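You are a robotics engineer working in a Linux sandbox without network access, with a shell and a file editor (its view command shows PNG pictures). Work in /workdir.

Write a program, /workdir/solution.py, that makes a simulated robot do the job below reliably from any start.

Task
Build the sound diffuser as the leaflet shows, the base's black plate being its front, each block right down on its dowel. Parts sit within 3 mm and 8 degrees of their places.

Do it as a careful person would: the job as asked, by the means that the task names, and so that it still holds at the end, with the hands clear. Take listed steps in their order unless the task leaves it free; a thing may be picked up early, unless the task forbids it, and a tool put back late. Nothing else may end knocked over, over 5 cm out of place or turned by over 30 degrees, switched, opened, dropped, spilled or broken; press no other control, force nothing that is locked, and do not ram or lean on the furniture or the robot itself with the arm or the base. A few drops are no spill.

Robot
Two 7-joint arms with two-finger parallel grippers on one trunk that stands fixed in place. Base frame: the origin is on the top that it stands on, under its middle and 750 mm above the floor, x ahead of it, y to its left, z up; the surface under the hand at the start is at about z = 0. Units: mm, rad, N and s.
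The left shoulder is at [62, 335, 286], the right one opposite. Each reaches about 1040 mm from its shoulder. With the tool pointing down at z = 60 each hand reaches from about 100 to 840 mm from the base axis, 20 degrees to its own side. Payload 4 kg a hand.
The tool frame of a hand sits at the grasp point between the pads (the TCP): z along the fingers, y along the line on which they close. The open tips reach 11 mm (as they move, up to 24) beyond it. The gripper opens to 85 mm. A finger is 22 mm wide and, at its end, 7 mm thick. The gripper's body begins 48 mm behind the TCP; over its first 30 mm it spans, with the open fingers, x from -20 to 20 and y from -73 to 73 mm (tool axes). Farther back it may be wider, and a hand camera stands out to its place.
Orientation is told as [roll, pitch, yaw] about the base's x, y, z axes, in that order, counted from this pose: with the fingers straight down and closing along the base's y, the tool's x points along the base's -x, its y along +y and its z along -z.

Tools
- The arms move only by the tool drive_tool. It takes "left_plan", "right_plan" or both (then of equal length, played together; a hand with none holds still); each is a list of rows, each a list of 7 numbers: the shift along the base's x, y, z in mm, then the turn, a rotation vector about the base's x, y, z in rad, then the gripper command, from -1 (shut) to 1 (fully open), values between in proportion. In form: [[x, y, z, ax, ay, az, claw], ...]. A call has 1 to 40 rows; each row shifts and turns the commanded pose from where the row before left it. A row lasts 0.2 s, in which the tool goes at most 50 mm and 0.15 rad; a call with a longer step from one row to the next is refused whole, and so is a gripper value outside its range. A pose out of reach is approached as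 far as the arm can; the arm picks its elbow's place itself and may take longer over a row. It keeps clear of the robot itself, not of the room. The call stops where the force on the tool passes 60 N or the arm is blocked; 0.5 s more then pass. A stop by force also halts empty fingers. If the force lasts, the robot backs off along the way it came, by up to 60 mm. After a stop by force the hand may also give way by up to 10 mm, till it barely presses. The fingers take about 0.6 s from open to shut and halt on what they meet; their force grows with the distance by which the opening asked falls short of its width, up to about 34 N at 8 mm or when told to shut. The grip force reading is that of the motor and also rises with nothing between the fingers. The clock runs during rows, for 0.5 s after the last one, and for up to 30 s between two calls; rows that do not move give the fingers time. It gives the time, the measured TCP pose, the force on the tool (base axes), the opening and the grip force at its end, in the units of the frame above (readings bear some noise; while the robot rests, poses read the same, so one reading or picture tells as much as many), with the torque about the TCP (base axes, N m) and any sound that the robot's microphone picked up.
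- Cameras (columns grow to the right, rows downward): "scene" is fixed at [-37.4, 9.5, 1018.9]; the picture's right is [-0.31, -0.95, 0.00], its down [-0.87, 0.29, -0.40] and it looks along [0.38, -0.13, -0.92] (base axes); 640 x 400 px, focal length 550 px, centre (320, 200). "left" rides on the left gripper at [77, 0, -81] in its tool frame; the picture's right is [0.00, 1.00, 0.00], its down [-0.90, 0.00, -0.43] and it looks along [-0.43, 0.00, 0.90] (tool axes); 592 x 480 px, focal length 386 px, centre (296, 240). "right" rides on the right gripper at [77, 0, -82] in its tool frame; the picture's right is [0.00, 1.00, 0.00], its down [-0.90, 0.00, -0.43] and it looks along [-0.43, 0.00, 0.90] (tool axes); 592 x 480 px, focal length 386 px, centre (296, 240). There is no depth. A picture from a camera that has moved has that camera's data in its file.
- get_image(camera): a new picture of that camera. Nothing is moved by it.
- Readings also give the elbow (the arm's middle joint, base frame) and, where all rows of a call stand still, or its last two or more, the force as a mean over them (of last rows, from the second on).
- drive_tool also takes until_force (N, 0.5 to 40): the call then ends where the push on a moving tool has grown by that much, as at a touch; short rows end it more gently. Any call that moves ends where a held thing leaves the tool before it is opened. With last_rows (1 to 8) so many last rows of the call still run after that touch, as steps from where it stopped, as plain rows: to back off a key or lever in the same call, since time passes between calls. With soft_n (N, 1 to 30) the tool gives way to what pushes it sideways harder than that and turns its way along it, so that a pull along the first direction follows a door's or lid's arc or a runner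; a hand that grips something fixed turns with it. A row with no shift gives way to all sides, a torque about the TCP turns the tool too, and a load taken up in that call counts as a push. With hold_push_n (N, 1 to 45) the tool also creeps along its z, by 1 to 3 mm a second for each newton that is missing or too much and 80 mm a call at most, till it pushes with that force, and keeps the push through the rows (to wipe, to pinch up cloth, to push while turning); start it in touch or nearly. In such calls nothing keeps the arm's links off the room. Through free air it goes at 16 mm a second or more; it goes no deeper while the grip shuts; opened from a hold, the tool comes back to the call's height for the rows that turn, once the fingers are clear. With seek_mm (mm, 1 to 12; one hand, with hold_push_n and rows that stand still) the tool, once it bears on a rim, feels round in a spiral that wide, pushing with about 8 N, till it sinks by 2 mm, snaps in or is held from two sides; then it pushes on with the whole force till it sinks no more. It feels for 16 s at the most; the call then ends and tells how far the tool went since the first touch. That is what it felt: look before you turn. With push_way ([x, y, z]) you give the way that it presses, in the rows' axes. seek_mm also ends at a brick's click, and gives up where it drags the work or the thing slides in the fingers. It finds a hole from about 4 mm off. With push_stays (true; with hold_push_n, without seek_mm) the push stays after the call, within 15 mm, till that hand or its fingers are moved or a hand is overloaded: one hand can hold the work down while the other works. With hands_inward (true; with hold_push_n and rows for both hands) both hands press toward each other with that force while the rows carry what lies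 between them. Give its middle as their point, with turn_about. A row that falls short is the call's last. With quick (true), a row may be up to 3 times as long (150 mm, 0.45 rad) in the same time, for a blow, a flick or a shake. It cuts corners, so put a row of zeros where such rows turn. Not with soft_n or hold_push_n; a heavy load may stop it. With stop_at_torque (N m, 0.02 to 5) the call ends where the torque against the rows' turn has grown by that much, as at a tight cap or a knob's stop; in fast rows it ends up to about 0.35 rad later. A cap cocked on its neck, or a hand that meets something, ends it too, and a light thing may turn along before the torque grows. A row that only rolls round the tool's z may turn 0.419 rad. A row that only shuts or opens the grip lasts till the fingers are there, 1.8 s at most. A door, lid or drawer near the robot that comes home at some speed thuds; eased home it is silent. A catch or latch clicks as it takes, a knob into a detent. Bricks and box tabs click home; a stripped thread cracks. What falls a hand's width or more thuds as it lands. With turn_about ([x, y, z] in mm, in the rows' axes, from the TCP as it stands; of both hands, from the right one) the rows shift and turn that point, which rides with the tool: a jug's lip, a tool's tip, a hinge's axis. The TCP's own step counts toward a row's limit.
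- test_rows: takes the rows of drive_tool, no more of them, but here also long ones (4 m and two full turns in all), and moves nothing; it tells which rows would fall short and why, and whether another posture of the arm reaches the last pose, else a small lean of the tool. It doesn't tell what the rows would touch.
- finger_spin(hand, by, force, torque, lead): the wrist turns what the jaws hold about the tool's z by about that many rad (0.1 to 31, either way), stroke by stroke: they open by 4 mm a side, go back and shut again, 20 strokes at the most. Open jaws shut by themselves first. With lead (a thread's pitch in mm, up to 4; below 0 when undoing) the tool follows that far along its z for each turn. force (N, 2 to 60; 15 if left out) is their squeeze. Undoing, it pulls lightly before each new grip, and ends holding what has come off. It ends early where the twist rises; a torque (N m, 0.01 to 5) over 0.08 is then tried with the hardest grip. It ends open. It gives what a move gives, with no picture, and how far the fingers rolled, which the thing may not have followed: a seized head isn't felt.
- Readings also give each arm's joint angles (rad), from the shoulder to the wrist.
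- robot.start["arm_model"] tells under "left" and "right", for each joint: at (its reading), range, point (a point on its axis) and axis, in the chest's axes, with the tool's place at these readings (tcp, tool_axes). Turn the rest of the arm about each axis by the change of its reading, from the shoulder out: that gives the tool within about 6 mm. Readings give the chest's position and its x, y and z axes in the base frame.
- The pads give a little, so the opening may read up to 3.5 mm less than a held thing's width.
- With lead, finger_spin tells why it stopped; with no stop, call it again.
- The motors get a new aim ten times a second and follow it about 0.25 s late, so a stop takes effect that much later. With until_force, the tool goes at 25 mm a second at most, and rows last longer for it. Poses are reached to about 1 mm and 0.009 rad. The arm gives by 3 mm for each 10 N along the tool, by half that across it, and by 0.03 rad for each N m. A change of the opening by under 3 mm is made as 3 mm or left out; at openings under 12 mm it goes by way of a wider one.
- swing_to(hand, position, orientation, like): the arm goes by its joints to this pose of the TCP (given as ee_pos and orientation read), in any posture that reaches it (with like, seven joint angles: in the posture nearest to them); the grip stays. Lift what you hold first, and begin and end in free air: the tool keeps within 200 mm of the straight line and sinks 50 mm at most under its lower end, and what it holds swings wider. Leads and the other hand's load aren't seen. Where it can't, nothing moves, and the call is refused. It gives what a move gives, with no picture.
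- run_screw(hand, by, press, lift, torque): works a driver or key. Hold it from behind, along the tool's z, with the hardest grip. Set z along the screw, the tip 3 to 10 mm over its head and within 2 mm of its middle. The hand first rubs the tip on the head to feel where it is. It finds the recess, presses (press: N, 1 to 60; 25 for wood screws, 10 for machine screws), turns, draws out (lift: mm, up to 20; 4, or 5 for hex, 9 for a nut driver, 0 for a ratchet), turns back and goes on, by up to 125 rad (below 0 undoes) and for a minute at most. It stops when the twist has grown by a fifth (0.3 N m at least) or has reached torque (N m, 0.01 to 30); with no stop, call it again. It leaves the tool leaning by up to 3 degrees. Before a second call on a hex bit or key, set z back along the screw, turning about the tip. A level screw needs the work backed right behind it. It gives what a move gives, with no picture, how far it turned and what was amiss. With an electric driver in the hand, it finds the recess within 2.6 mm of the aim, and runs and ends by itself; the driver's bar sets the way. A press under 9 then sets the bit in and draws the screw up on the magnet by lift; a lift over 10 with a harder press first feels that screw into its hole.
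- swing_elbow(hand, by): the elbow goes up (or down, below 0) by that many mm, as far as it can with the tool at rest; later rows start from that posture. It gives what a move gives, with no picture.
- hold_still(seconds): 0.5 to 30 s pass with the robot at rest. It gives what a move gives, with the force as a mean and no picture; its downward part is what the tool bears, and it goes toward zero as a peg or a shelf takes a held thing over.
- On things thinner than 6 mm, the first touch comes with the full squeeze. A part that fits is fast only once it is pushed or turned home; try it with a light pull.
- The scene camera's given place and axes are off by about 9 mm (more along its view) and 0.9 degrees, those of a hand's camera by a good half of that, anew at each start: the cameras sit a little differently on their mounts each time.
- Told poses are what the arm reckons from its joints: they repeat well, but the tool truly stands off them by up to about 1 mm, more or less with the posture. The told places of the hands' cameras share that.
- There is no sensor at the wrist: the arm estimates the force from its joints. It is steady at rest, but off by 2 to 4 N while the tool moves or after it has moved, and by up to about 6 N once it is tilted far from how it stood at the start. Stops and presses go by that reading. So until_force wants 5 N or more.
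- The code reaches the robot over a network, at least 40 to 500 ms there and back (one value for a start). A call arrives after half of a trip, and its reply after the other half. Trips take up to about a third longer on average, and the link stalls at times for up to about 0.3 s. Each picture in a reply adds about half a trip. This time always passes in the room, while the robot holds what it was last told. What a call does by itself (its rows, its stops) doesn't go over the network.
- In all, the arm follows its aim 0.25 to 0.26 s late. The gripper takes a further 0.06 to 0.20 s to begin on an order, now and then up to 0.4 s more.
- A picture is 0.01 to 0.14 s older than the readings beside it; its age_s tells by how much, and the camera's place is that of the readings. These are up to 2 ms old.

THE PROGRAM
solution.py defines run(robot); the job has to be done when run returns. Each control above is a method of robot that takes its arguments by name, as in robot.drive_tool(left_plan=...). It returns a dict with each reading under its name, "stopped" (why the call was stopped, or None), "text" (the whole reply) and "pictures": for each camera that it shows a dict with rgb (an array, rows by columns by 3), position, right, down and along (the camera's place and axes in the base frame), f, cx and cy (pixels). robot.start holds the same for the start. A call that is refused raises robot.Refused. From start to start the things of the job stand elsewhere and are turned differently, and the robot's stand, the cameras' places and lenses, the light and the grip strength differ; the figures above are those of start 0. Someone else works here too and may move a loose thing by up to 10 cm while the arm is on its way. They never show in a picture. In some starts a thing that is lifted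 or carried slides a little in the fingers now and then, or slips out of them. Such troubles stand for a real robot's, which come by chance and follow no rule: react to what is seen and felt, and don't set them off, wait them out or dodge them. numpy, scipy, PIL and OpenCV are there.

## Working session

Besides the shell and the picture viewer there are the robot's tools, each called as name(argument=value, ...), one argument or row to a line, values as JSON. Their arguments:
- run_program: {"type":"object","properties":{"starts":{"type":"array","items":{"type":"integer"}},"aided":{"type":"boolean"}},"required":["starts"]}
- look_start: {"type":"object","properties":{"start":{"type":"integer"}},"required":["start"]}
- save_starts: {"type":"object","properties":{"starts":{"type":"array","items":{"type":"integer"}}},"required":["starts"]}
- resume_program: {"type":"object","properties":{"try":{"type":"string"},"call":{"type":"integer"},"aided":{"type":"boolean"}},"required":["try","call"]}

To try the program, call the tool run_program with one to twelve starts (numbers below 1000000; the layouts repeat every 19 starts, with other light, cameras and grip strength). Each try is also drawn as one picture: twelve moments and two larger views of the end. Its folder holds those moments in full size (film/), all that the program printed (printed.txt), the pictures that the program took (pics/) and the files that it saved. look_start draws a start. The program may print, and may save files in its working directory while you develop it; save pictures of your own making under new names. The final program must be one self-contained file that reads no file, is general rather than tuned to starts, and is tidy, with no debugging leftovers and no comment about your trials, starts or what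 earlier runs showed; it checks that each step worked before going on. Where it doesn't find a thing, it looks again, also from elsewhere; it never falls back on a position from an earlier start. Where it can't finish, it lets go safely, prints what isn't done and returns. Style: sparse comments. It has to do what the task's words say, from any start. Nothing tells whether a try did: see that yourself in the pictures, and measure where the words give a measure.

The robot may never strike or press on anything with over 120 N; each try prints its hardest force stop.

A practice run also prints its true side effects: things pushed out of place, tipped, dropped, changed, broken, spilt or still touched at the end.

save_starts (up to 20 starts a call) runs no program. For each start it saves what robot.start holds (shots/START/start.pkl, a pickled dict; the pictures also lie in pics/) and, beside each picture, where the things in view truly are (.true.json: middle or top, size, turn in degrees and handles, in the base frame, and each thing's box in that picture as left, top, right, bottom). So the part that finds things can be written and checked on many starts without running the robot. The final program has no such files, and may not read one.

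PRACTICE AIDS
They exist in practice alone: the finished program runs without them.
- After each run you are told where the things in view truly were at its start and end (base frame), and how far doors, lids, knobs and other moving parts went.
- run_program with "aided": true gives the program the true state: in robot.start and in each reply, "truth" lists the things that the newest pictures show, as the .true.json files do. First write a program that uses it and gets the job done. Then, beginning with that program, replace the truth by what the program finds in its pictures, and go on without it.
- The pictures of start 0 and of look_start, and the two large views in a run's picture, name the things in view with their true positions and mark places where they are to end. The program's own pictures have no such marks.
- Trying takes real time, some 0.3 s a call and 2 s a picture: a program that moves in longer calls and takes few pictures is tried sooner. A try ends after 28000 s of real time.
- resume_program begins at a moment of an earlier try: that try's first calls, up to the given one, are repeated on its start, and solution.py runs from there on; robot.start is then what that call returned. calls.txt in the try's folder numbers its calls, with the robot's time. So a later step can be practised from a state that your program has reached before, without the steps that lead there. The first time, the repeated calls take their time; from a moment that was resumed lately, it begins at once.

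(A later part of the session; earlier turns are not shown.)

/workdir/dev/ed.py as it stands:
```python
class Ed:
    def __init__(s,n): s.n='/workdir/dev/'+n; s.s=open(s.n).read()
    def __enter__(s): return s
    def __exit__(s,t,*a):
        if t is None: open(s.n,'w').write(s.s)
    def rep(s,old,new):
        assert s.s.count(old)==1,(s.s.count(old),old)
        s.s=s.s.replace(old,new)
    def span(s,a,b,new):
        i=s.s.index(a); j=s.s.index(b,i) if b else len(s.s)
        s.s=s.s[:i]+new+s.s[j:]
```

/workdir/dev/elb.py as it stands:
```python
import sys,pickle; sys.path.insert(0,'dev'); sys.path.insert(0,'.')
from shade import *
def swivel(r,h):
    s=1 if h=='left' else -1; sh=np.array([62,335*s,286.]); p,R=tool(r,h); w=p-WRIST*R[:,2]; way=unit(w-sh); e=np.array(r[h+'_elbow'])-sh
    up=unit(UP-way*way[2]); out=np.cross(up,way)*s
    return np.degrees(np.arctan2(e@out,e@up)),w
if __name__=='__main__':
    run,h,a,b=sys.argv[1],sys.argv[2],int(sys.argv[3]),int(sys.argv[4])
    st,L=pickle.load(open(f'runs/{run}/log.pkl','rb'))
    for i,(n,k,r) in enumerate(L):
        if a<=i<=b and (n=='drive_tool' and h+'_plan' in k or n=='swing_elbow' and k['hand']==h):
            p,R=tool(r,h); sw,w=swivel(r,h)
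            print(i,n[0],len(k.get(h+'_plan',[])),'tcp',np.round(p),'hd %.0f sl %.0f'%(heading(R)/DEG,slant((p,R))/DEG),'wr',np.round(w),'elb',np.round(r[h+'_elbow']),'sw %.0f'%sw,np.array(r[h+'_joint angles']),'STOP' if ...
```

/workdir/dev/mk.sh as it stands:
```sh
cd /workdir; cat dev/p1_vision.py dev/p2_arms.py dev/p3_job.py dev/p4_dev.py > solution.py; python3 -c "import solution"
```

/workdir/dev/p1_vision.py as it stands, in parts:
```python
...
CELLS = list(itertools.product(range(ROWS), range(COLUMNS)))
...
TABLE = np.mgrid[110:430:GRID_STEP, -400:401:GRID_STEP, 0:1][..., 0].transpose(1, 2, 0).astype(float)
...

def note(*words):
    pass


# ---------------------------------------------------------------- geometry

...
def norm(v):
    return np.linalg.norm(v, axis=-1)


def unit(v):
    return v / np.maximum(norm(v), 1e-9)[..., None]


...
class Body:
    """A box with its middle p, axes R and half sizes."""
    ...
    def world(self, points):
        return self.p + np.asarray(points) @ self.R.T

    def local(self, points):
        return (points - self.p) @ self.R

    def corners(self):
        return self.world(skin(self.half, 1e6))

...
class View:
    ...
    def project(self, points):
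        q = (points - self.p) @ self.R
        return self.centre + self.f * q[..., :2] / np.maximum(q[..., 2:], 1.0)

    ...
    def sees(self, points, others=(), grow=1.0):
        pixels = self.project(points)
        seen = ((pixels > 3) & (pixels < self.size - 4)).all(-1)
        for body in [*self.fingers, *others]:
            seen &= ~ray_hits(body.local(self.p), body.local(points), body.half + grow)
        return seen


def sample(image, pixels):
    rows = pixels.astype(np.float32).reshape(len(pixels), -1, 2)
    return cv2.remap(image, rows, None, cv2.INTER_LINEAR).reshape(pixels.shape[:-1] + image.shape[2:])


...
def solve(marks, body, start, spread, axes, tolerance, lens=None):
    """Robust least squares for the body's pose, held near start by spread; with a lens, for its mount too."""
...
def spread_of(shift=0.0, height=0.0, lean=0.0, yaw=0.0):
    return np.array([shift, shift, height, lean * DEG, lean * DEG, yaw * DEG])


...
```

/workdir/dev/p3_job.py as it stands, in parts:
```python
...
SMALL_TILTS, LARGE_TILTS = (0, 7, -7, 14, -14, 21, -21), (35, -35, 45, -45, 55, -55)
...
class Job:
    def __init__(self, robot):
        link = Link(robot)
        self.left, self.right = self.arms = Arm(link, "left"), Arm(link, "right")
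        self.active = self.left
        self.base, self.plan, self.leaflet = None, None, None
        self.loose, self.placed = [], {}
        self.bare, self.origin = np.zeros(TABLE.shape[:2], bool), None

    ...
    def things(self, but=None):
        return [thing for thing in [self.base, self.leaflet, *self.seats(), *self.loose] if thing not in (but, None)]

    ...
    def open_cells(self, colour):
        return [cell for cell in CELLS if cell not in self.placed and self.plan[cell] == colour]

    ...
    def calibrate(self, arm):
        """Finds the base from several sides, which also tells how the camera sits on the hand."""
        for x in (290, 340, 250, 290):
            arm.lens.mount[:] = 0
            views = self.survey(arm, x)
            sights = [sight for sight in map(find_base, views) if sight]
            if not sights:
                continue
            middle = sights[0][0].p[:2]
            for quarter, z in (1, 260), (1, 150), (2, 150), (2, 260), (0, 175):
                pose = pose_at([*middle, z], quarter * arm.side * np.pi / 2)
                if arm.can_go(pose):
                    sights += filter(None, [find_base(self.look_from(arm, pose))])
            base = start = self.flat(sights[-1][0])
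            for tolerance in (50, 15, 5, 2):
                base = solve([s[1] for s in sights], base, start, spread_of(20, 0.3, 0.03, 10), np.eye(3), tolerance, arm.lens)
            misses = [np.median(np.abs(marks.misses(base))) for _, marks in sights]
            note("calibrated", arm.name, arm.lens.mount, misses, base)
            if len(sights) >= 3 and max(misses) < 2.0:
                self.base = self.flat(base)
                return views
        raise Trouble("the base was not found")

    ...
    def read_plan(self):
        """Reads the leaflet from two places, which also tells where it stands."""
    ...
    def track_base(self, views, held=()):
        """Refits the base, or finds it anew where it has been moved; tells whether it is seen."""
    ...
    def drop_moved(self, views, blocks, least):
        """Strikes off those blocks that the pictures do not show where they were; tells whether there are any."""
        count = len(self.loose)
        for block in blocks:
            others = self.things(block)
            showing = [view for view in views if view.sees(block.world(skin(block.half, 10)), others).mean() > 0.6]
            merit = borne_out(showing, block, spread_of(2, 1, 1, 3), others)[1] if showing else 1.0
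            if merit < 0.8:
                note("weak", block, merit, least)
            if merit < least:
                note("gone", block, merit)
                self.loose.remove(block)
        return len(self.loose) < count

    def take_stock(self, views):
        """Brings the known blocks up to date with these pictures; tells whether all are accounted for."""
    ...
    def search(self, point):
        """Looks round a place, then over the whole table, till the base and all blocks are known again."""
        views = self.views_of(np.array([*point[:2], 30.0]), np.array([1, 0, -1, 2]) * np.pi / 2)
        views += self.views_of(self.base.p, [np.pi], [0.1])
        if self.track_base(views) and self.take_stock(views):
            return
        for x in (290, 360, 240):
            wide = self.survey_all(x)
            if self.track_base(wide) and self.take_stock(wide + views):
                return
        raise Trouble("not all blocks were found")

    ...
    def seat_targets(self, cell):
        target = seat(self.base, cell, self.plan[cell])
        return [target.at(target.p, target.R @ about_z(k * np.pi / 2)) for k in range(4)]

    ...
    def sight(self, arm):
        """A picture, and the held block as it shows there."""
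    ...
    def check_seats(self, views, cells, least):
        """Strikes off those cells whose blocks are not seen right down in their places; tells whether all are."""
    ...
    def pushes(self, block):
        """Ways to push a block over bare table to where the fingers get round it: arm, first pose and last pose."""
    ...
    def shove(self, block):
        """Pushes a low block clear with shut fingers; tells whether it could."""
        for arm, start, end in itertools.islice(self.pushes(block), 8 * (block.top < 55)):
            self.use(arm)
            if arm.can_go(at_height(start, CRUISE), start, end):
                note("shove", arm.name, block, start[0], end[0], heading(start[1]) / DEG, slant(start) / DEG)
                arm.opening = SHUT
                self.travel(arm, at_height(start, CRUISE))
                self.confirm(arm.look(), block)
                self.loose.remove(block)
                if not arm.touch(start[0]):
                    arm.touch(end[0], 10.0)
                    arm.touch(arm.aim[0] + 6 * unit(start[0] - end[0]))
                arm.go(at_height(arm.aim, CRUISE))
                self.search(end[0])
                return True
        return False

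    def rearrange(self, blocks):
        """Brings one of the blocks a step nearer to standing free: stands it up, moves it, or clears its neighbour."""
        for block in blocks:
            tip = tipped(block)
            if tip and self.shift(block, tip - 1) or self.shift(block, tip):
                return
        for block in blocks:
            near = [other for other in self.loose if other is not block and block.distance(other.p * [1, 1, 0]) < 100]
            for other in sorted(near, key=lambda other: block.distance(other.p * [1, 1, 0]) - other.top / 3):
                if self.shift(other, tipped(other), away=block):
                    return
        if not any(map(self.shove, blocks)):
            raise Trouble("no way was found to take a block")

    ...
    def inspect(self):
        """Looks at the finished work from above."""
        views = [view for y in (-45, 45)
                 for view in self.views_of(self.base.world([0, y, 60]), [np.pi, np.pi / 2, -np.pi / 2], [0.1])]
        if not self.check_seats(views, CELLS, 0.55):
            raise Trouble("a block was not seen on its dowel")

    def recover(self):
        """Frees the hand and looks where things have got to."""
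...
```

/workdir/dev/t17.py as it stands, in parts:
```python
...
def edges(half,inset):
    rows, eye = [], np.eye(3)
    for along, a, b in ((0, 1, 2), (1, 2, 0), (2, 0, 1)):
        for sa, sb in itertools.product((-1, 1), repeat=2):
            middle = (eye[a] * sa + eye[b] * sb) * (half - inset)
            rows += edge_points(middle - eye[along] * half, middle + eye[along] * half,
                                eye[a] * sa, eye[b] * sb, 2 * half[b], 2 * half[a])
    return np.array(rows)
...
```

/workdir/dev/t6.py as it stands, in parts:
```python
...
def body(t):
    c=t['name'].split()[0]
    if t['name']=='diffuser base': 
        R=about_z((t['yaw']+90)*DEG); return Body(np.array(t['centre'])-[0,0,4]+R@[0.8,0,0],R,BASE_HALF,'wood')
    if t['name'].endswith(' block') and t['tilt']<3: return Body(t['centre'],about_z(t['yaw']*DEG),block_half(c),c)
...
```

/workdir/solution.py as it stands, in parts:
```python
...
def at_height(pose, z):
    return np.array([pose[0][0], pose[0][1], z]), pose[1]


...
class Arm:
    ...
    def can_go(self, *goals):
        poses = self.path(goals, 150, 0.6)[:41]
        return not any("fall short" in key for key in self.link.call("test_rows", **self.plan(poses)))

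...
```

```bash
cd /workdir; grep -v -e candidate -e hole -e 'track base' -e ' sight ' -e shift -e tucked runs/032_start112/notes.txt | sed -n 1,60p | cut -c1-220; for d in runs/031*; do echo "== $d"; grep -E -e 'TROUBLE|CRASH|nudge|gone|weak|base found|blocked' $d/notes.txt | grep -v -e slipped -e 'not all blocks' -e 'no way' | cut -c1-190; done
```

```text
[35] calibrated left [-3.31 -4.65  8.4   0.   -0.    0.  ] [0.26 0.37] <wood [203.8 -72.3  17. ] yaw 10.4 lean 0.0 err [-1.  -0.5  0. ] 0.4 t0>
[65] calibrated left [-0.04 -0.29  8.47  0.   -0.    0.01] [0.43 0.45] <wood [199.3 -67.2  17. ] yaw 10.1 lean 0.0 err [-5.4  4.7  0. ] 0.1 t0>
[95] calibrated left [-4.94 -4.83  8.17  0.   -0.    0.01] [0.49 0.39 0.32] <wood [203.8 -71.1  17. ] yaw 10.0 lean 0.0 err [-1.   0.8  0. ] -0.0 t0>
[99] leaflet [ 453.56 -154.61   61.55] [-0.87  0.03  0.49] [ 0.04  1.   -0.  ]
[102] elbow before left [157. 371. 693.] 9.72 [-0.32  0.26 -1.02  1.64  0.23  1.36  1.18]
[103] elbow after [145.8 356.1 697. ] [-0.39  0.85 -0.96] [-0.21  0.23 -0.86  1.64  0.17  1.35  1.24]
[144] calibrated right [-0.29  0.24 -3.74  0.   -0.01 -0.  ] [0.28 0.39 0.31] <wood [204.9 -70.4  17. ] yaw 9.9 lean 0.0 err [ 0.1  1.5 -0. ] -0.1 t0>
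[144] enter <blue [ 330.6 -234.5   56.3] yaw -92.5 lean 0.2 err [-0.4  0.5  0.3] 0.5 t0> -1 0
[144] enter <blue [330.1 223.5  56. ] yaw -90.5 lean 0.3 err [-0.9  0.5  0. ] -0.5 t0> -1 0
[144] enter <blue [330.6 295.5  57.2] yaw -0.3 lean 0.1 err [-0.4  0.5  1.2] -0.3 t0> -1 0
[144] enter <red [259.6 295.5  44.3] yaw 3.2 lean 0.2 err [-0.4  0.5  0.3] 0.2 t0> -1 0
[199] closer <red [246.2 -83.6  69.2] yaw 10.6 lean 1.0 err [-0.8  0.4  1.2] 0.6 t0> 0.90 4
[199] enter <red [246.2 -83.6  69.2] yaw 10.6 lean 1.0 err [-0.8  0.4  1.2] 0.6 t0> -1 0
[215] closer <red [242.8  54.9  20.2] yaw 87.5 lean 89.8 err [ 0.8 -0.1  1.2] -2.5 t90> 0.94 3
[215] enter <red [242.8  54.9  20.2] yaw 87.5 lean 89.8 err [ 0.8 -0.1  1.2] -2.5 t90> -1 1
[253] closer <yellow [ 214.9 -128.    58.1] yaw 99.9 lean 4.3 err [-0.1  2.   2.1] -0.1 t0> 0.71 4
[253] enter <yellow [ 214.9 -128.    58.1] yaw 99.9 lean 4.3 err [-0.1  2.   2.1] -0.1 t0> -1 0
[293] closer <yellow [239.5 -44.4  66.8] yaw -170.3 lean 10.0 err [-0.5  0.6 10.8] -0.3 t0> 0.57 4
[327] closer <yellow [154.7 -18.5  57.7] yaw -80.7 lean 0.2 err [-0.3  0.5  1.7] -0.7 t0> 0.94 3
[327] enter <yellow [154.7 -18.5  57.7] yaw -80.7 lean 0.2 err [-0.3  0.5  1.7] -0.7 t0> -1 0
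[338] elbow before left [271.1 392.  645.2] 55.40 [-0.24  0.56 -1.44  1.9   0.47  1.15  0.96]
[339] elbow after [163.  328.  693.9] [0.39 1.89 0.22] [ 0.09  0.26 -0.79  1.9   0.05  1.05  1.44]
[364] closer <white [ 253.3 -123.2   44.7] yaw 9.3 lean 1.5 err [-1.7 -0.2  0.7] 0.3 t0> 0.97 4
[364] enter <white [ 253.3 -123.2   44.7] yaw 9.3 lean 1.5 err [-1.7 -0.2  0.7] 0.3 t0> -1 0
[385] closer <white [168.7 -96.5  45. ] yaw -171.0 lean 0.3 err [-0.3  1.5  1. ] -0.0 t0> 1.00 3
[385] enter <white [168.7 -96.5  45. ] yaw -171.0 lean 0.3 err [-0.3  1.5  1. ] -0.0 t0> -1 0
[418] closer <white [194.  -11.2  45.3] yaw -80.2 lean 0.8 err [-0.   0.8  1.3] -0.2 t0> 0.93 4
[418] enter <white [194.  -11.2  45.3] yaw -80.2 lean 0.8 err [-0.   0.8  1.3] -0.2 t0> -1 0
[488] closer <yellow [239.9 -44.7  57.4] yaw -79.1 lean 0.8 err [-0.1  0.3  1.4] 0.9 t0> 0.99 4
[488] enter <yellow [239.9 -44.7  57.4] yaw -79.1 lean 0.8 err [-0.1  0.3  1.4] 0.9 t0> -1 0
[488] spots 0 [[346. 112.   0.] [350.  12.   0.] [354. -40.   0.] [362.  64.   0.] [298. 128.   0.] [246. 128.   0.]]
[488] spots 0 [[346. 112.   0.] [350.  12.   0.] [354. -40.   0.] [362.  64.   0.] [298. 128.   0.] [246. 128.   0.]]
[488] spots 1 [[346. 112.   0.] [350.  12.   0.] [354. -40.   0.] [362.  64.   0.] [298. 128.   0.] [246. 128.   0.]]
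[495] shove left <red [242.8  54.9  20.2] yaw 87.5 lean 89.8 err [ 0.8 -0.1  1.2] -2.5 t90> [178.79  57.66  40.99] [298.67  52.48  40.99] 87.53 0.00
[501] confirm <red [241.   56.1  19.9] yaw 87.7 lean 89.9 err [-1.   1.1  0.9] -2.3 t90> [-1.82  1.21 -0.29] 1.00
[555] closer <red [349.3  50.9  20.3] yaw -93.0 lean 89.9 err [-0.7  0.9  1.3] -0.0 t90> 1.00 3
[555] enter <red [349.3  50.9  20.3] yaw -93.0 lean 89.9 err [-0.7  0.9  1.3] -0.0 t90> 1 1
[560] move right <red [259.6 295.5  44.3] yaw 3.2 lean 0.2 err [-0.4  0.5  0.3] 0.2 t0> to [200.88 -50.92  68.  ] cost 3.94 -176.82 -170.13 0.15 0.08 58.00 False
[567] confirm <red [259.2 296.5  44.5] yaw 3.0 lean 0.5 err [-0.8  1.5  0.5] 0.0 t0> [-0.41  0.93  0.26] 1.00
[570] confirm <red [259.  296.5  45. ] yaw 3.3 lean 0.4 err [-1.   1.5  1. ] 0.3 t0> [-0.18  0.05  0.47] 0.97
[571] gripped 38.00
[578] lowered (1, 1) True 1.68 [2.1 3.1 2.8]
[581] seated (1, 1) [-0.49  0.04  0.4 ] -0.33 1.00 1
[581] spots 0 [[350.  52.   0.] [326.  96.   0.] [350.   0.   0.] [278. 116.   0.] [226. 116.   0.] [354. -52.   0.]]
[581] spots 0 [[350.  52.   0.] [326.  96.   0.] [350.   0.   0.] [278. 116.   0.] [226. 116.   0.] [354. -52.   0.]]
[581] spots 1 [[350.  52.   0.] [326.  96.   0.] [350.   0.   0.] [278. 116.   0.] [226. 116.   0.] [354. -52.   0.]]
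[582] move right <red [349.3  50.9  20.3] yaw -93.0 lean 89.9 err [-0.7  0.9  1.3] -0.0 t90> to [326.  96.  19.] cost -0.19 176.96 -135.00 0.09 0.06 58.00 False
[585] confirm <red [349.6  51.8  19.6] yaw -92.9 lean 89.6 err [-0.4  1.8  0.6] 0.1 t90> [ 0.26  0.84 -0.68] 1.00
[588] confirm <red [349.7  51.9  20.1] yaw -93.1 lean 89.9 err [-0.3  1.9  1.1] -0.1 t90> [0.07 0.11 0.53] 1.00
[589] gripped 38.00
[593] set down [0.   0.   1.16]
[595] spots 0 [[326.  96.   0.] [350.  52.   0.] [278. 116.   0.] [226. 116.   0.] [350.   0.   0.] [366. 128.   0.]]
[596] move right <red [326.  96.  19.] yaw -45.0 lean 90.0 err [ -1.  -1. -39.] -14.0 t90> to [350.   0.  40.] cost 20.70 -135.00 135.00 35.00 55.00 58.00 False
[598] confirm <red [327.5  97.1  20.3] yaw -43.9 lean 89.8 err [-1.5  1.1  1.3] 0.1 t90> [1.55 1.1  1.34] 1.00
[601] confirm <red [327.2  96.3  20.4] yaw -43.9 lean 90.0 err [-1.8  0.3  1.4] 0.1 t90> [-0.39 -0.79  0.09] 0.97
[602] gripped 38.00
[608] set down [0.   0.   0.34]
[611] move right <red [350.   0.  40.] yaw -135.0 lean 0.0 err [ -2.   1. -40.] 0.0 t2> to [ 175.13 -136.2    68.  ] cost 2.25 -135.00 -80.02 0.00 0.00 58.00 False
[615] confirm <red [350.2  -0.8  40.8] yaw -134.3 lean 0.3 err [-0.8  1.2  0.8] 0.7 t0> [ 0.18 -0.83  0.83] 1.00
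[618] confirm <red [349.7  -0.8  40.9] yaw -134.3 lean 0.4 err [-1.3  1.2  0.9] 0.7 t0> [-0.5   0.06  0.07] 1.00
== runs/031_start105
[183] weak <blue [316.2 241.3  56.1] yaw 0.5 lean 0.1 err [ 1.2 -0.7  0.1] 0.5 t0> 0.79 0.60
[289] base found <wood [ 294.6 -135.6   17. ] yaw -8.5 lean 0.0 err [ 35.8 -27.5  -0. ] 13.5 t0> 0.21
[292] base found <wood [ 259.5 -109.4   16.8] yaw -21.7 lean 0.0 err [ 0.7 -1.1 -0.2] 0.3 t0> 1.00
== runs/031_start106
[135] base found <wood [ 254.2 -108.1   17.2] yaw -12.9 lean 0.0 err [1.4 0.1 0.2] 0.1 t0> 1.00
[147] TROUBLE the right arm stopped: it fell short
== runs/031_start107
[433] base found <wood [ 231.1 -143.5   17.1] yaw 4.7 lean 0.0 err [-51.7 -16.5   0.1] 2.7 t0> 0.36
[455] base found <wood [ 282.6 -126.7   17.3] yaw 2.1 lean 0.0 err [-0.2  0.3  0.3] 0.1 t0> 1.00
== runs/031_start108
[279] TROUBLE a block was not where it had been
[532] weak <blue [380.1 173.2  56.9] yaw -89.6 lean 0.1 err [-0.9  0.2  0.9] 0.4 t0> 0.79 0.40
[604] base found <wood [ 263.7 -126.8   17. ] yaw -9.9 lean 0.0 err [-40.  -20.7   0. ] 1.1 t0> 0.16
[606] base found <wood [ 303.4 -106.1   16.9] yaw -11.0 lean 0.0 err [-0.4  0.  -0.1] -0.0 t0> 1.00
== runs/031_start109
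== runs/031_start110
[414] TROUBLE a block was not where it had been
[576] weak <red [309.7 243.6  45.7] yaw 2.4 lean 0.1 err [ -0.3 -15.4   1.7] 5.4 t0> 0.39 0.60
[576] gone <red [309.7 243.6  45.7] yaw 2.4 lean 0.1 err [ -0.3 -15.4   1.7] 5.4 t0> 0.39
[619] base found <wood [ 312.4 -100.7   17. ] yaw -21.9 lean 0.0 err [36.7 17.6  0. ] -15.9 t0> 0.10
[621] base found <wood [ 276.3 -118.2   16.9] yaw -6.2 lean 0.0 err [ 0.5 -0.2 -0.1] -0.2 t0> 1.00
== runs/031_start111
[174] TROUBLE a block was not where it had been
[216] base found <wood [315.1 -87.8  17. ] yaw 4.5 lean 0.0 err [50.3 20.1  0. ] 7.5 t0> 0.08
[218] base found <wood [316.7 -91.7  17. ] yaw 4.3 lean 0.0 err [51.9 16.3  0. ] 7.3 t0> 0.14
[220] base found <wood [315.4 -90.2  17.1] yaw 4.8 lean 0.0 err [50.6 17.8  0.1] 7.8 t0> 0.14
[225] base found <wood [316.8 -88.3  17. ] yaw 3.4 lean 0.0 err [52.  19.7  0. ] 6.4 t0> 0.11
[229] base found <wood [315.1 -90.5  17. ] yaw 4.7 lean 0.0 err [50.3 17.5  0. ] 7.7 t0> 0.03
[233] base found <wood [315.1 -90.7  17. ] yaw 4.8 lean 0.0 err [50.3 17.2  0. ] 7.8 t0> 0.12
[233] TROUBLE the base was not found
[288] base found <wood [ 264.4 -107.6   16.7] yaw -2.7 lean 0.1 err [-0.4  0.5 -0.3] 0.3 t0> 1.00
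[489] TROUBLE the left arm stopped: it fell short
== runs/031_start112
[295] base found <wood [186.6 -37.8  16.9] yaw 18.3 lean 0.0 err [-18.2  33.9  -0.1] 8.3 t0> 0.15
[297] base found <wood [180.  -35.1  17. ] yaw 16.5 lean 0.0 err [-24.8  36.6  -0. ] 6.5 t0> 0.21
[297] TROUBLE the base was not found
[334] base found <wood [203.9 -71.1  16.3] yaw 9.8 lean 0.0 err [-0.8  0.7 -0.7] -0.2 t0> 1.00
```

```bash
cd /workdir; grep -v -e closer -e candidate -e hole runs/031_start106/notes.txt | awk -F'[][]' '$2>120 && $2<160' | cut -c1-200; python dev/elb.py 031_start106 right 138 149; grep -v -e closer -e candidate -e hole runs/031_start111/notes.txt | awk -F'[][]' '$2>465 && $2<495' | cut -c1-200;  python dev/elb.py 031_start111 left 478 491
```

```text
[123] track base <wood [ 253.6 -107.9   17.2] yaw -12.8 lean 0.0 err [0.8 0.3 0.2] 0.2 t0> 1.00
[123] seated (0, 3) [-0.38 -0.4  -0.04] -0.51 1.00 1
[124] move right <white [240.2 174.1  21.6] yaw -89.1 lean 0.0 err [1.2 1.1 1.6] -0.1 t0> to [266.91 -49.38  44.  ] cost 2.92 -179.06 167.17 0.04 0.01 46.00 True
[128] confirm <white [240.2 173.1  20.7] yaw -89.2 lean 0.1 err [1.2 0.1 0.7] -0.2 t0> [ 0.05 -1.01 -0.85] 1.00
[131] hidden
[132] gripped 38.10
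[132] INJECT base <wood [256.1 -38.6  17. ] yaw 4.0 lean 0.0 err [ 3.3 69.3  0. ] 17.0 t0>
[135] sight [-0.46 -0.59  0.33] [-0.03 -0.63 -0.06] 1.00 <white [251.1  20.9 158.6] yaw -85.8 lean 0.4 err [ 1.1 -0.1  0.6] 0.2 t0>
[135] track base <wood [257.2 -37.8  17. ] yaw 3.2 lean 0.0 err [ 4.4 70.2  0. ] 16.2 t0> 0.21
[135] base found <wood [ 254.2 -108.1   17.2] yaw -12.9 lean 0.0 err [1.4 0.1 0.2] 0.1 t0> 1.00
[135] shift 72.45 17.12
[137] sight [ 0.61 -0.04 -0.18] [ 0.02  0.01 -0.05] 1.00 <white [268.4 -49.  158.4] yaw -102.6 lean 0.1 err [ 1.4 -0.   0.4] 0.4 t1>
[137] track base <wood [ 254.6 -108.2   17.3] yaw -12.8 lean 0.0 err [ 1.8 -0.1  0.3] 0.2 t0> 1.00
[137] shift 0.86 0.28
[139] sight [-0.11  0.46 -0.41] [ 0.06 -0.14 -0.03] 1.00 <white [267.7 -50.4  70. ] yaw -102.9 lean 0.2 err [ 0.7 -0.4  1. ] 0.1 t1>
[139] track base <wood [ 254.2 -108.4   17.3] yaw -12.8 lean 0.0 err [ 1.4 -0.2  0.3] 0.2 t0> 0.99
[139] shift 0.50 0.20
[142] INJECT 2 2 6 [267.20 -50.20 77.30]
[143] lowered (1, 0) False -8.00 [ 0.4 -0.3  0.5]
[144] sight [-0.82 -0.11 12.77] [-0.13 -0.36  0.09] 1.00 <white [267.3 -49.8  44.8] yaw -103.0 lean 0.4 err [0.3 0.2 0.8] 0.0 t0>
[144] track base <wood [ 254.  -108.3   17.4] yaw -12.8 lean 0.0 err [ 1.2 -0.1  0.4] 0.2 t0> 0.99
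[144] off [0.12 0.01 0.81]
[147] TROUBLE the right arm stopped: it fell short
139 d 1 tcp [267. -50.  87.] hd 167 sl 1 wr [263. -50. 397.] elb [ 185. -195.  664.] sw 4 [ 0.85  0.45 -0.11  2.14  0.12  0.55 -1.28] 
140 d 2 tcp [267. -50.  77.] hd 167 sl 1 wr [263. -49. 387.] elb [ 190. -187.  660.] sw 4 [ 0.86  0.48 -0.1   2.15  0.12  0.51 -1.28] 
141 d 1 tcp [267. -50.  77.] hd 167 sl 1 wr [262. -52. 387.] elb [ 189. -188.  661.] sw 4 [ 0.86  0.47 -0.1   2.16  0.12  0.5  -1.29] 
142 d 1 tcp [267. -50.  77.] hd 167 sl 1 wr [263. -50. 387.] elb [ 189. -188.  660.] sw 4 [ 0.86  0.48 -0.1   2.15  0.12  0.51 -1.28] 
144 d 1 tcp [267. -50.  77.] hd 167 sl 1 wr [263. -50. 387.] elb [ 189. -188.  660.] sw 4 [ 0.86  0.48 -0.1   2.15  0.12  0.51 -1.28] 
145 d 2 tcp [267. -50. 133.] hd 167 sl 1 wr [262. -50. 443.] elb [ 163. -230.  681.] sw 4 [ 0.81  0.35 -0.17  2.09  0.11  0.69 -1.27] 
146 d 3 tcp [266. -50.  55.] hd 167 sl 0 wr [266. -51. 365.] elb [ 207. -174.  648.] sw 5 [ 0.84  0.54 -0.12  2.17  0.15  0.44 -1.31] 
147 d 3 tcp [267. -49. 176.] hd 167 sl 0 wr [266. -51. 485.] elb [ 143. -254.  691.] sw 4 [ 0.79  0.27 -0.18  2.02  0.07  0.84 -1.23] 
149 d 5 tcp [267. -47. 175.] hd -156 sl 3 wr [251. -55. 485.] elb [ 144. -265.  693.] sw 6 [ 0.71  0.26 -0.3   2.05  0.15  0.8  -0.7 ] 
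[470] confirm <red [293.3 201.2  44.7] yaw -90.2 lean 0.2 err [-0.7  0.2  0.7] -0.2 t0> [ 0.27 -0.74  0.26] 1.00
[473] confirm <red [293.3 201.4  45.1] yaw -90.3 lean 0.1 err [-0.7  0.4  1.1] -0.3 t0> [-0.06  0.22  0.38] 1.00
[474] gripped 38.00
[479] sight [ 0.55 -0.53  2.86] [-0.01  0.36 -0.06] 0.96 <red [ 221.7 -164.7  179.7] yaw -92.5 lean 0.4 err [-0.3  0.3  0.7] -0.5 t1>
[479] track base <wood [ 264.5 -107.4   17.1] yaw -2.8 lean 0.0 err [-0.3  0.7  0.1] 0.2 t0> 1.00
[479] shift 0.62 0.50
[481] sight [-0.34  0.1  -0.25] [ 0.16 -0.47 -0.09] 1.00 <red [ 222.  -165.1  137.3] yaw -92.9 lean 0.7 err [-0.  -0.1  1.3] 0.1 t1>
[481] track base <wood [ 264.5 -107.2   17.4] yaw -2.7 lean 0.0 err [-0.3  0.8  0.4] 0.3 t0> 1.00
[481] shift 0.26 0.75
[484] INJECT 11 7 11 [221.50 -165.60 121.30]
[485] lowered (2, 3) False -8.00 [2.9 0.  1.6]
[486] sight [-0.26  0.31 17.07] [ 0.02  0.12 -0.06] 1.00 <red [ 221.4 -165.2   69.4] yaw -92.9 lean 0.3 err [-0.6 -0.2  1.4] 0.1 t0>
[486] track base <wood [ 263.9 -107.4   17. ] yaw -2.8 lean 0.0 err [-0.9  0.6  0. ] 0.2 t0> 1.00
[486] off [0.38 0.27 1.41]
[489] TROUBLE the left arm stopped: it fell short
479 d 1 tcp [ 222. -165.  172.] hd 177 sl 1 wr [ 227. -163.  482.] elb [158. 106. 629.] sw 5 [ 1.18  0.62 -0.1   1.44  0.05  1.08 -1.24] 
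481 d 1 tcp [ 221. -166.  169.] hd 177 sl 0 wr [ 221. -165.  479.] elb [155. 104. 628.] sw 4 [ 1.2   0.62 -0.09  1.45  0.06  1.07 -1.25] 
482 d 7 tcp [ 222. -165.  122.] hd 177 sl 0 wr [ 222. -164.  431.] elb [161.  85. 613.] sw 4 [ 1.2   0.68 -0.09  1.51  0.07  0.95 -1.26] 
483 d 1 tcp [ 222. -166.  121.] hd 177 sl 0 wr [ 222. -167.  431.] elb [162.  83. 611.] sw 4 [ 1.2   0.69 -0.09  1.5   0.07  0.96 -1.26] 
484 d 1 tcp [ 221. -165.  121.] hd 177 sl 0 wr [ 221. -165.  431.] elb [161.  84. 612.] sw 4 [ 1.2   0.68 -0.09  1.5   0.07  0.96 -1.26] 
486 d 1 tcp [ 221. -165.  121.] hd 177 sl 0 wr [ 222. -165.  431.] elb [161.  84. 612.] sw 4 [ 1.2   0.68 -0.09  1.5   0.07  0.96 -1.26] 
487 d 2 tcp [ 222. -166.  177.] hd 177 sl 0 wr [ 222. -166.  487.] elb [154. 106. 629.] sw 4 [ 1.2   0.62 -0.09  1.43  0.06  1.1  -1.25] 
488 d 3 tcp [ 221. -165.   94.] hd 178 sl 0 wr [ 220. -166.  403.] elb [163.  71. 601.] sw 4 [ 1.21  0.72 -0.08  1.53  0.07  0.89 -1.27] 
489 d 2 tcp [ 221. -166.  174.] hd 178 sl 0 wr [ 220. -167.  484.] elb [152. 104. 629.] sw 4 [ 1.21  0.62 -0.08  1.43  0.06  1.09 -1.26] 
491 d 2 tcp [ 231. -166.  176.] hd -180 sl 8 wr [ 186. -165.  482.] elb [125. 103. 634.] sw 1 [ 1.32  0.59 -0.01  1.48  0.17  1.03 -1.41] 
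```

```bash
cd /workdir/dev; python - <<'E'
from ed import Ed
with Ed('p3_job.py') as e:
    e.rep('''            if merit < 0.8:
                note("weak", block, merit, least)
''','')
    e.rep("        if self.track_base(views) and self.take_stock(views):\n            return\n        for x in","        if views and self.track_base(views) and self.take_stock(views):\n            return\n        for x in")
    e.rep("        if not self.check_seats(views, CELLS, 0.55):","        if not views or not self.check_seats(views, CELLS, 0.55):")
    e.rep('''        for arm, start, end in itertools.islice(self.pushes(block), 8 * (block.top < 55)):''','''        for arm, start, end in itertools.islice(self.pushes(block), 8):''')
    e.rep('''"""Pushes a low block clear with shut fingers''','''"""Pushes a block clear with shut fingers''')
    e.rep("if not any(map(self.shove, blocks)):","if not any(self.shove(block) for block in blocks if block.top < 55):")
E
cat > final.py <<'E'
import ast,re
s=''.join(open('/workdir/dev/'+n).read() for n in('p1_vision.py','p2_arms.py','p3_job.py'))
s=s.replace('def note(*words):\n    pass\n\n\n','')
L=s.split('\n'); kill=set()
for n in ast.walk(ast.parse(s)):
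    if isinstance(n,ast.Expr) and isinstance(n.value,ast.Call) and getattr(n.value.func,'id','')=='note':
        kill|=set(range(n.lineno-1,n.end_lineno))
s='\n'.join(l for i,l in enumerate(L) if i not in kill).rstrip()+'\n'
ast.parse(s); assert 'note(' not in s
open('/workdir/solution.py','w').write(s)
print(len(s.split('\n')),'lines; longest',max(map(len,s.split('\n'))))
E
python final.py; cd ..; python -m pyflakes solution.py 2>&1 | head; awk 'length>120{print FILENAME": "FNR": "length}' solution.py; grep -n '#' solution.py | cut -c1-150; python - <<'E'
import ast,re,collections
s=open('/workdir/solution.py').read(); t=ast.parse(s)
names=[n.name for n in ast.walk(t) if isinstance(n,(ast.FunctionDef,ast.ClassDef))]+[x.id for n in t.body if isinstance(n,ast.Assign) for x in ast.walk(n.targets[0]) if isinstance(x,ast.Name)]
print('unused',[n for n in names if len(re.findall(r'\b'+n+r'\b',s))<2])
for f in ast.walk(t):
    if isinstance(f,ast.FunctionDef):
        st={x.id for x in ast.walk(f) if isinstance(x,ast.Name) and isinstance(x.ctx,ast.Store)}|{a.arg for a in f.args.args}
        ld={x.id for x in ast.walk(f) if isinstance(x,ast.Name) and isinstance(x.ctx,ast.Load)}
        if st-ld-{'_','self'}: print(f.name,st-ld-{'_','self'})
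E
```

```text
1506 lines; longest 127
python3.13: No module named pyflakes
solution.py: 322: 122
solution.py: 397: 124
solution.py: 598: 122
solution.py: 1011: 127
solution.py: 1070: 121
solution.py: 1178: 127
solution.py: 1365: 122
15:# The parts, in mm. The base's x runs from its front to its back.
31:# ---------------------------------------------------------------- geometry
143:# ---------------------------------------------------------------- pictures
186:        # Overexposure hides how warm a colour is, and whether it is wood or white.
238:# ---------------------------------------------------------------- rough poses from colours
276:# ---------------------------------------------------------------- exact poses from edges
338:        if reach.max() < 3.5:  # Blur leaves an edge in its place only in linear light.
368:            if lens:  # The arm's own error shifts each view a little.
408:# ---------------------------------------------------------------- finding things
610:# ---------------------------------------------------------------- the arms
892:# ---------------------------------------------------------------- the job
937:    # ---- getting about
986:    # ---- finding things
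1119:    # ---- choosing a move
1182:    # ---- handling a block
1358:    # ---- the whole job
unused []
patches {'count'}
```

```bash
cd /workdir; awk 'length>120{print FNR": "$0}' solution.py; grep -n "count, labels" -A3 dev/p1_vision.py; sed -n 1395,1506p solution.py
```

```text
322:         widths = np.stack([(unit(eye) * edges[:, 6 + 3 * i:9 + 3 * i]).sum(1) * edges[:, 12 + i] for i in (0, 1)]) * scale
397:         facing = np.maximum((unit(body.local(view.p) - points) * normals).sum(1), 0) * view.sees(body.world(points), others)
598:     return Body(corners.mean(0) + 120 * left - 100 * out, np.c_[np.cross(left, out), left, out], [280, 230, 100], "paper")
1011:                 base = solve([s[1] for s in sights], base, start, spread_of(20, 0.3, 0.03, 10), np.eye(3), tolerance, arm.lens)
1070:             self.bare |= (norm(sample(view.tone, view.project(TABLE))[..., :2]) < 0.13) & view.sees(TABLE, self.things())
1178:                 if move.arm.can_go(at_height(move.grasp, z), move.grasp, at_height(move.grasp, z), at_height(place, z), place):
1365:             onward = [target for cell in self.open_cells(block.colour) for target in self.seat_targets(cell)], SMALL_TILTS
421:    count, labels, stats, middles = cv2.connectedComponentsWithStats(mask)
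422-    for i in 1 + np.argsort(norm(middles[1:] - view.centre)):
423-        middle = view.on_level(middles[i:i + 1], 40)[0]
424-        area = stats[i, cv2.CC_STAT_AREA] * (((middle - view.p) @ view.R[:, 2]) / view.f) ** 2
                if (all(arm.reaches(pose) and clearance(pose, SHUT, others, TRAY_RIM_Z) > 2 for pose in poses)
                        and clearance(poses[0], SHUT, [block]) > 4):
                    yield arm, poses[0], poses[-1]

    def shove(self, block):
        """Pushes a block clear with shut fingers; tells whether it could."""
        for arm, start, end in itertools.islice(self.pushes(block), 8):
            self.use(arm)
            if arm.can_go(at_height(start, CRUISE), start, end):
                arm.opening = SHUT
                self.travel(arm, at_height(start, CRUISE))
                self.confirm(arm.look(), block)
                self.loose.remove(block)
                if not arm.touch(start[0]):
                    arm.touch(end[0], 10.0)
                    arm.touch(arm.aim[0] + 6 * unit(start[0] - end[0]))
                arm.go(at_height(arm.aim, CRUISE))
                self.search(end[0])
                return True
        return False

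    def rearrange(self, blocks):
        """Brings one of the blocks a step nearer to standing free: stands it up, moves it, or clears its neighbour."""
        for block in blocks:
            tip = tipped(block)
            if tip and self.shift(block, tip - 1) or self.shift(block, tip):
                return
        for block in blocks:
            near = [other for other in self.loose if other is not block and block.distance(other.p * [1, 1, 0]) < 100]
            for other in sorted(near, key=lambda other: block.distance(other.p * [1, 1, 0]) - other.top / 3):
                if self.shift(other, tipped(other), away=block):
                    return
        if not any(self.shove(block) for block in blocks if block.top < 55):
            raise Trouble("no way was found to take a block")

    def in_the_way(self, block):
        beside = self.base.distance(block.world(skin(block.half, 10)) * [1, 1, 0]).min() < 25
        return block.bottom > 12 or beside and tipped(block) > 0

    def advance(self):
        """Makes the next move; the leaflet's steps go from the shortest blocks to the tallest."""
        colour = min((self.plan[cell] for cell in CELLS if cell not in self.placed), key=HEIGHTS.get)
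        blocks = sorted(filter(self.in_the_way, self.loose), key=lambda block: -block.top)
        blocks = blocks or [block for block in self.loose if block.colour == colour]
        ready = [block for block in blocks if block.colour == colour and not tipped(block)]
        for cell in self.open_cells(colour):
            move = self.choose(ready, self.seat_targets(cell), SMALL_TILTS)
            if move:
                self.pick(move)
                return self.insert(move.arm, cell, move.target)
        self.rearrange(blocks)

    def inspect(self):
        """Looks at the finished work from above."""
        views = [view for y in (-45, 45)
                 for view in self.views_of(self.base.world([0, y, 60]), [np.pi, np.pi / 2, -np.pi / 2], [0.1])]
        if not views or not self.check_seats(views, CELLS, 0.55):
            raise Trouble("a block was not seen on its dowel")

    def recover(self):
        """Frees the hand and looks where things have got to."""
        arm = self.active
        if arm.held:
            self.put_aside(arm)
        elif arm.opening < NARROW:
            arm.grip(NARROW)
        arm.go(at_height(arm.aim, max(arm.aim[0][2], CRUISE)))
        self.search(arm.aim[0])

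    def build(self):
        views = self.calibrate(self.left)
        self.read_plan()
        views += self.calibrate(self.right)
        if not self.take_stock(views):
            self.search(self.base.p)
        troubles, upset = collections.Counter(), False
        for _ in range(80):
            try:
                if upset:
                    self.recover()
                upset = False
                if len(self.placed) == len(CELLS):
                    return self.inspect()
                self.advance()
            except Trouble as trouble:
                upset = True
                troubles[len(self.placed)] += 1
                if troubles[len(self.placed)] > 6:
                    raise
        raise Trouble("too many moves were needed")

    def withdraw(self):
        """Sets down what a hand still holds and takes both hands clear."""
        for arm in sorted(self.arms, key=lambda a: a is not self.active):
            if arm.held:
                with contextlib.suppress(Trouble):
                    self.put_aside(arm)
            with contextlib.suppress(Trouble):
                if arm.held:
                    self.lower_and_open(arm, self.origin.p)
                self.park(arm)


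def run(robot):
    job = Job(robot)
    try:
        job.build()
    except Trouble as trouble:
        cells = [(row + 1, column + 1) for row, column in CELLS if (row, column) not in job.placed]
        print(f"Not finished: {trouble}. Not done (row from the back, column from the left): {cells}")
    job.withdraw()
```

```bash
cd /workdir/dev; python - <<'E'
from ed import Ed
with Ed('p1_vision.py') as e:
    e.rep("""        widths = np.stack([(unit(eye) * edges[:, 6 + 3 * i:9 + 3 * i]).sum(1) * edges[:, 12 + i] for i in (0, 1)]) * scale
""","""        facing = np.stack([(unit(eye) * normals).sum(1) for normals in (edges[:, 6:9], edges[:, 9:12])])
        widths = facing * edges[:, 12:].T * scale
""")
    e.rep("""        facing = np.maximum((unit(body.local(view.p) - points) * normals).sum(1), 0) * view.sees(body.world(points), others)
""","""        facing = np.maximum((unit(body.local(view.p) - points) * normals).sum(1), 0)
        facing *= view.sees(body.world(points), others)
""")
    e.rep("""    return Body(corners.mean(0) + 120 * left - 100 * out, np.c_[np.cross(left, out), left, out], [280, 230, 100], "paper")
""","""    axes = np.c_[np.cross(left, out), left, out]
    return Body(corners.mean(0) + 120 * left - 100 * out, axes, [280, 230, 100], "paper")
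""")
    e.rep("count, labels, stats, middles =","_, labels, stats, middles =")
with Ed('p3_job.py') as e:
    e.rep("""            for tolerance in (50, 15, 5, 2):
                base = solve([s[1] for s in sights], base, start, spread_of(20, 0.3, 0.03, 10), np.eye(3), tolerance, arm.lens)
            misses = [np.median(np.abs(marks.misses(base))) for _, marks in sights]
""","""            marks = [sight[1] for sight in sights]
            for tolerance in (50, 15, 5, 2):
                base = solve(marks, base, start, spread_of(20, 0.3, 0.03, 10), np.eye(3), tolerance, arm.lens)
            misses = [np.median(np.abs(m.misses(base))) for m in marks]
""")
    e.rep("""            self.bare |= (norm(sample(view.tone, view.project(TABLE))[..., :2]) < 0.13) & view.sees(TABLE, self.things())
""","""            plain = norm(sample(view.tone, view.project(TABLE))[..., :2]) < 0.13
            self.bare |= plain & view.sees(TABLE, self.things())
""")
    e.rep("""                if move.arm.can_go(at_height(move.grasp, z), move.grasp, at_height(move.grasp, z), at_height(place, z), place):
""","""                above = at_height(move.grasp, z)
                if move.arm.can_go(above, move.grasp, above, at_height(place, z), place):
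""")
    e.rep("""            onward = [target for cell in self.open_cells(block.colour) for target in self.seat_targets(cell)], SMALL_TILTS
""","""            onward = [t for cell in self.open_cells(block.colour) for t in self.seat_targets(cell)], SMALL_TILTS
""")
    e.span("    def build(self):","                upset = False\n",'''    def prepare(self):
        """Finds the base, the plan and the blocks."""
        views = self.calibrate(self.left)
        self.read_plan()
        views += self.calibrate(self.right)
        self.prepared = True
        if not self.take_stock(views):
            self.search(self.base.p)

    def build(self):
        troubles, upset = collections.Counter(), False
        for _ in range(80):
            try:
                if not self.prepared:
                    self.prepare()
                elif upset:
                    self.recover()
''')
    e.rep("        self.active = self.left\n","        self.active, self.prepared = self.left, False\n")
E
python final.py; cd ..; awk 'length>120{print FNR": "$0}' solution.py; python -c "import solution"; cp solution.py dev/final_v1.py
```

```text
1518 lines; longest 120
```

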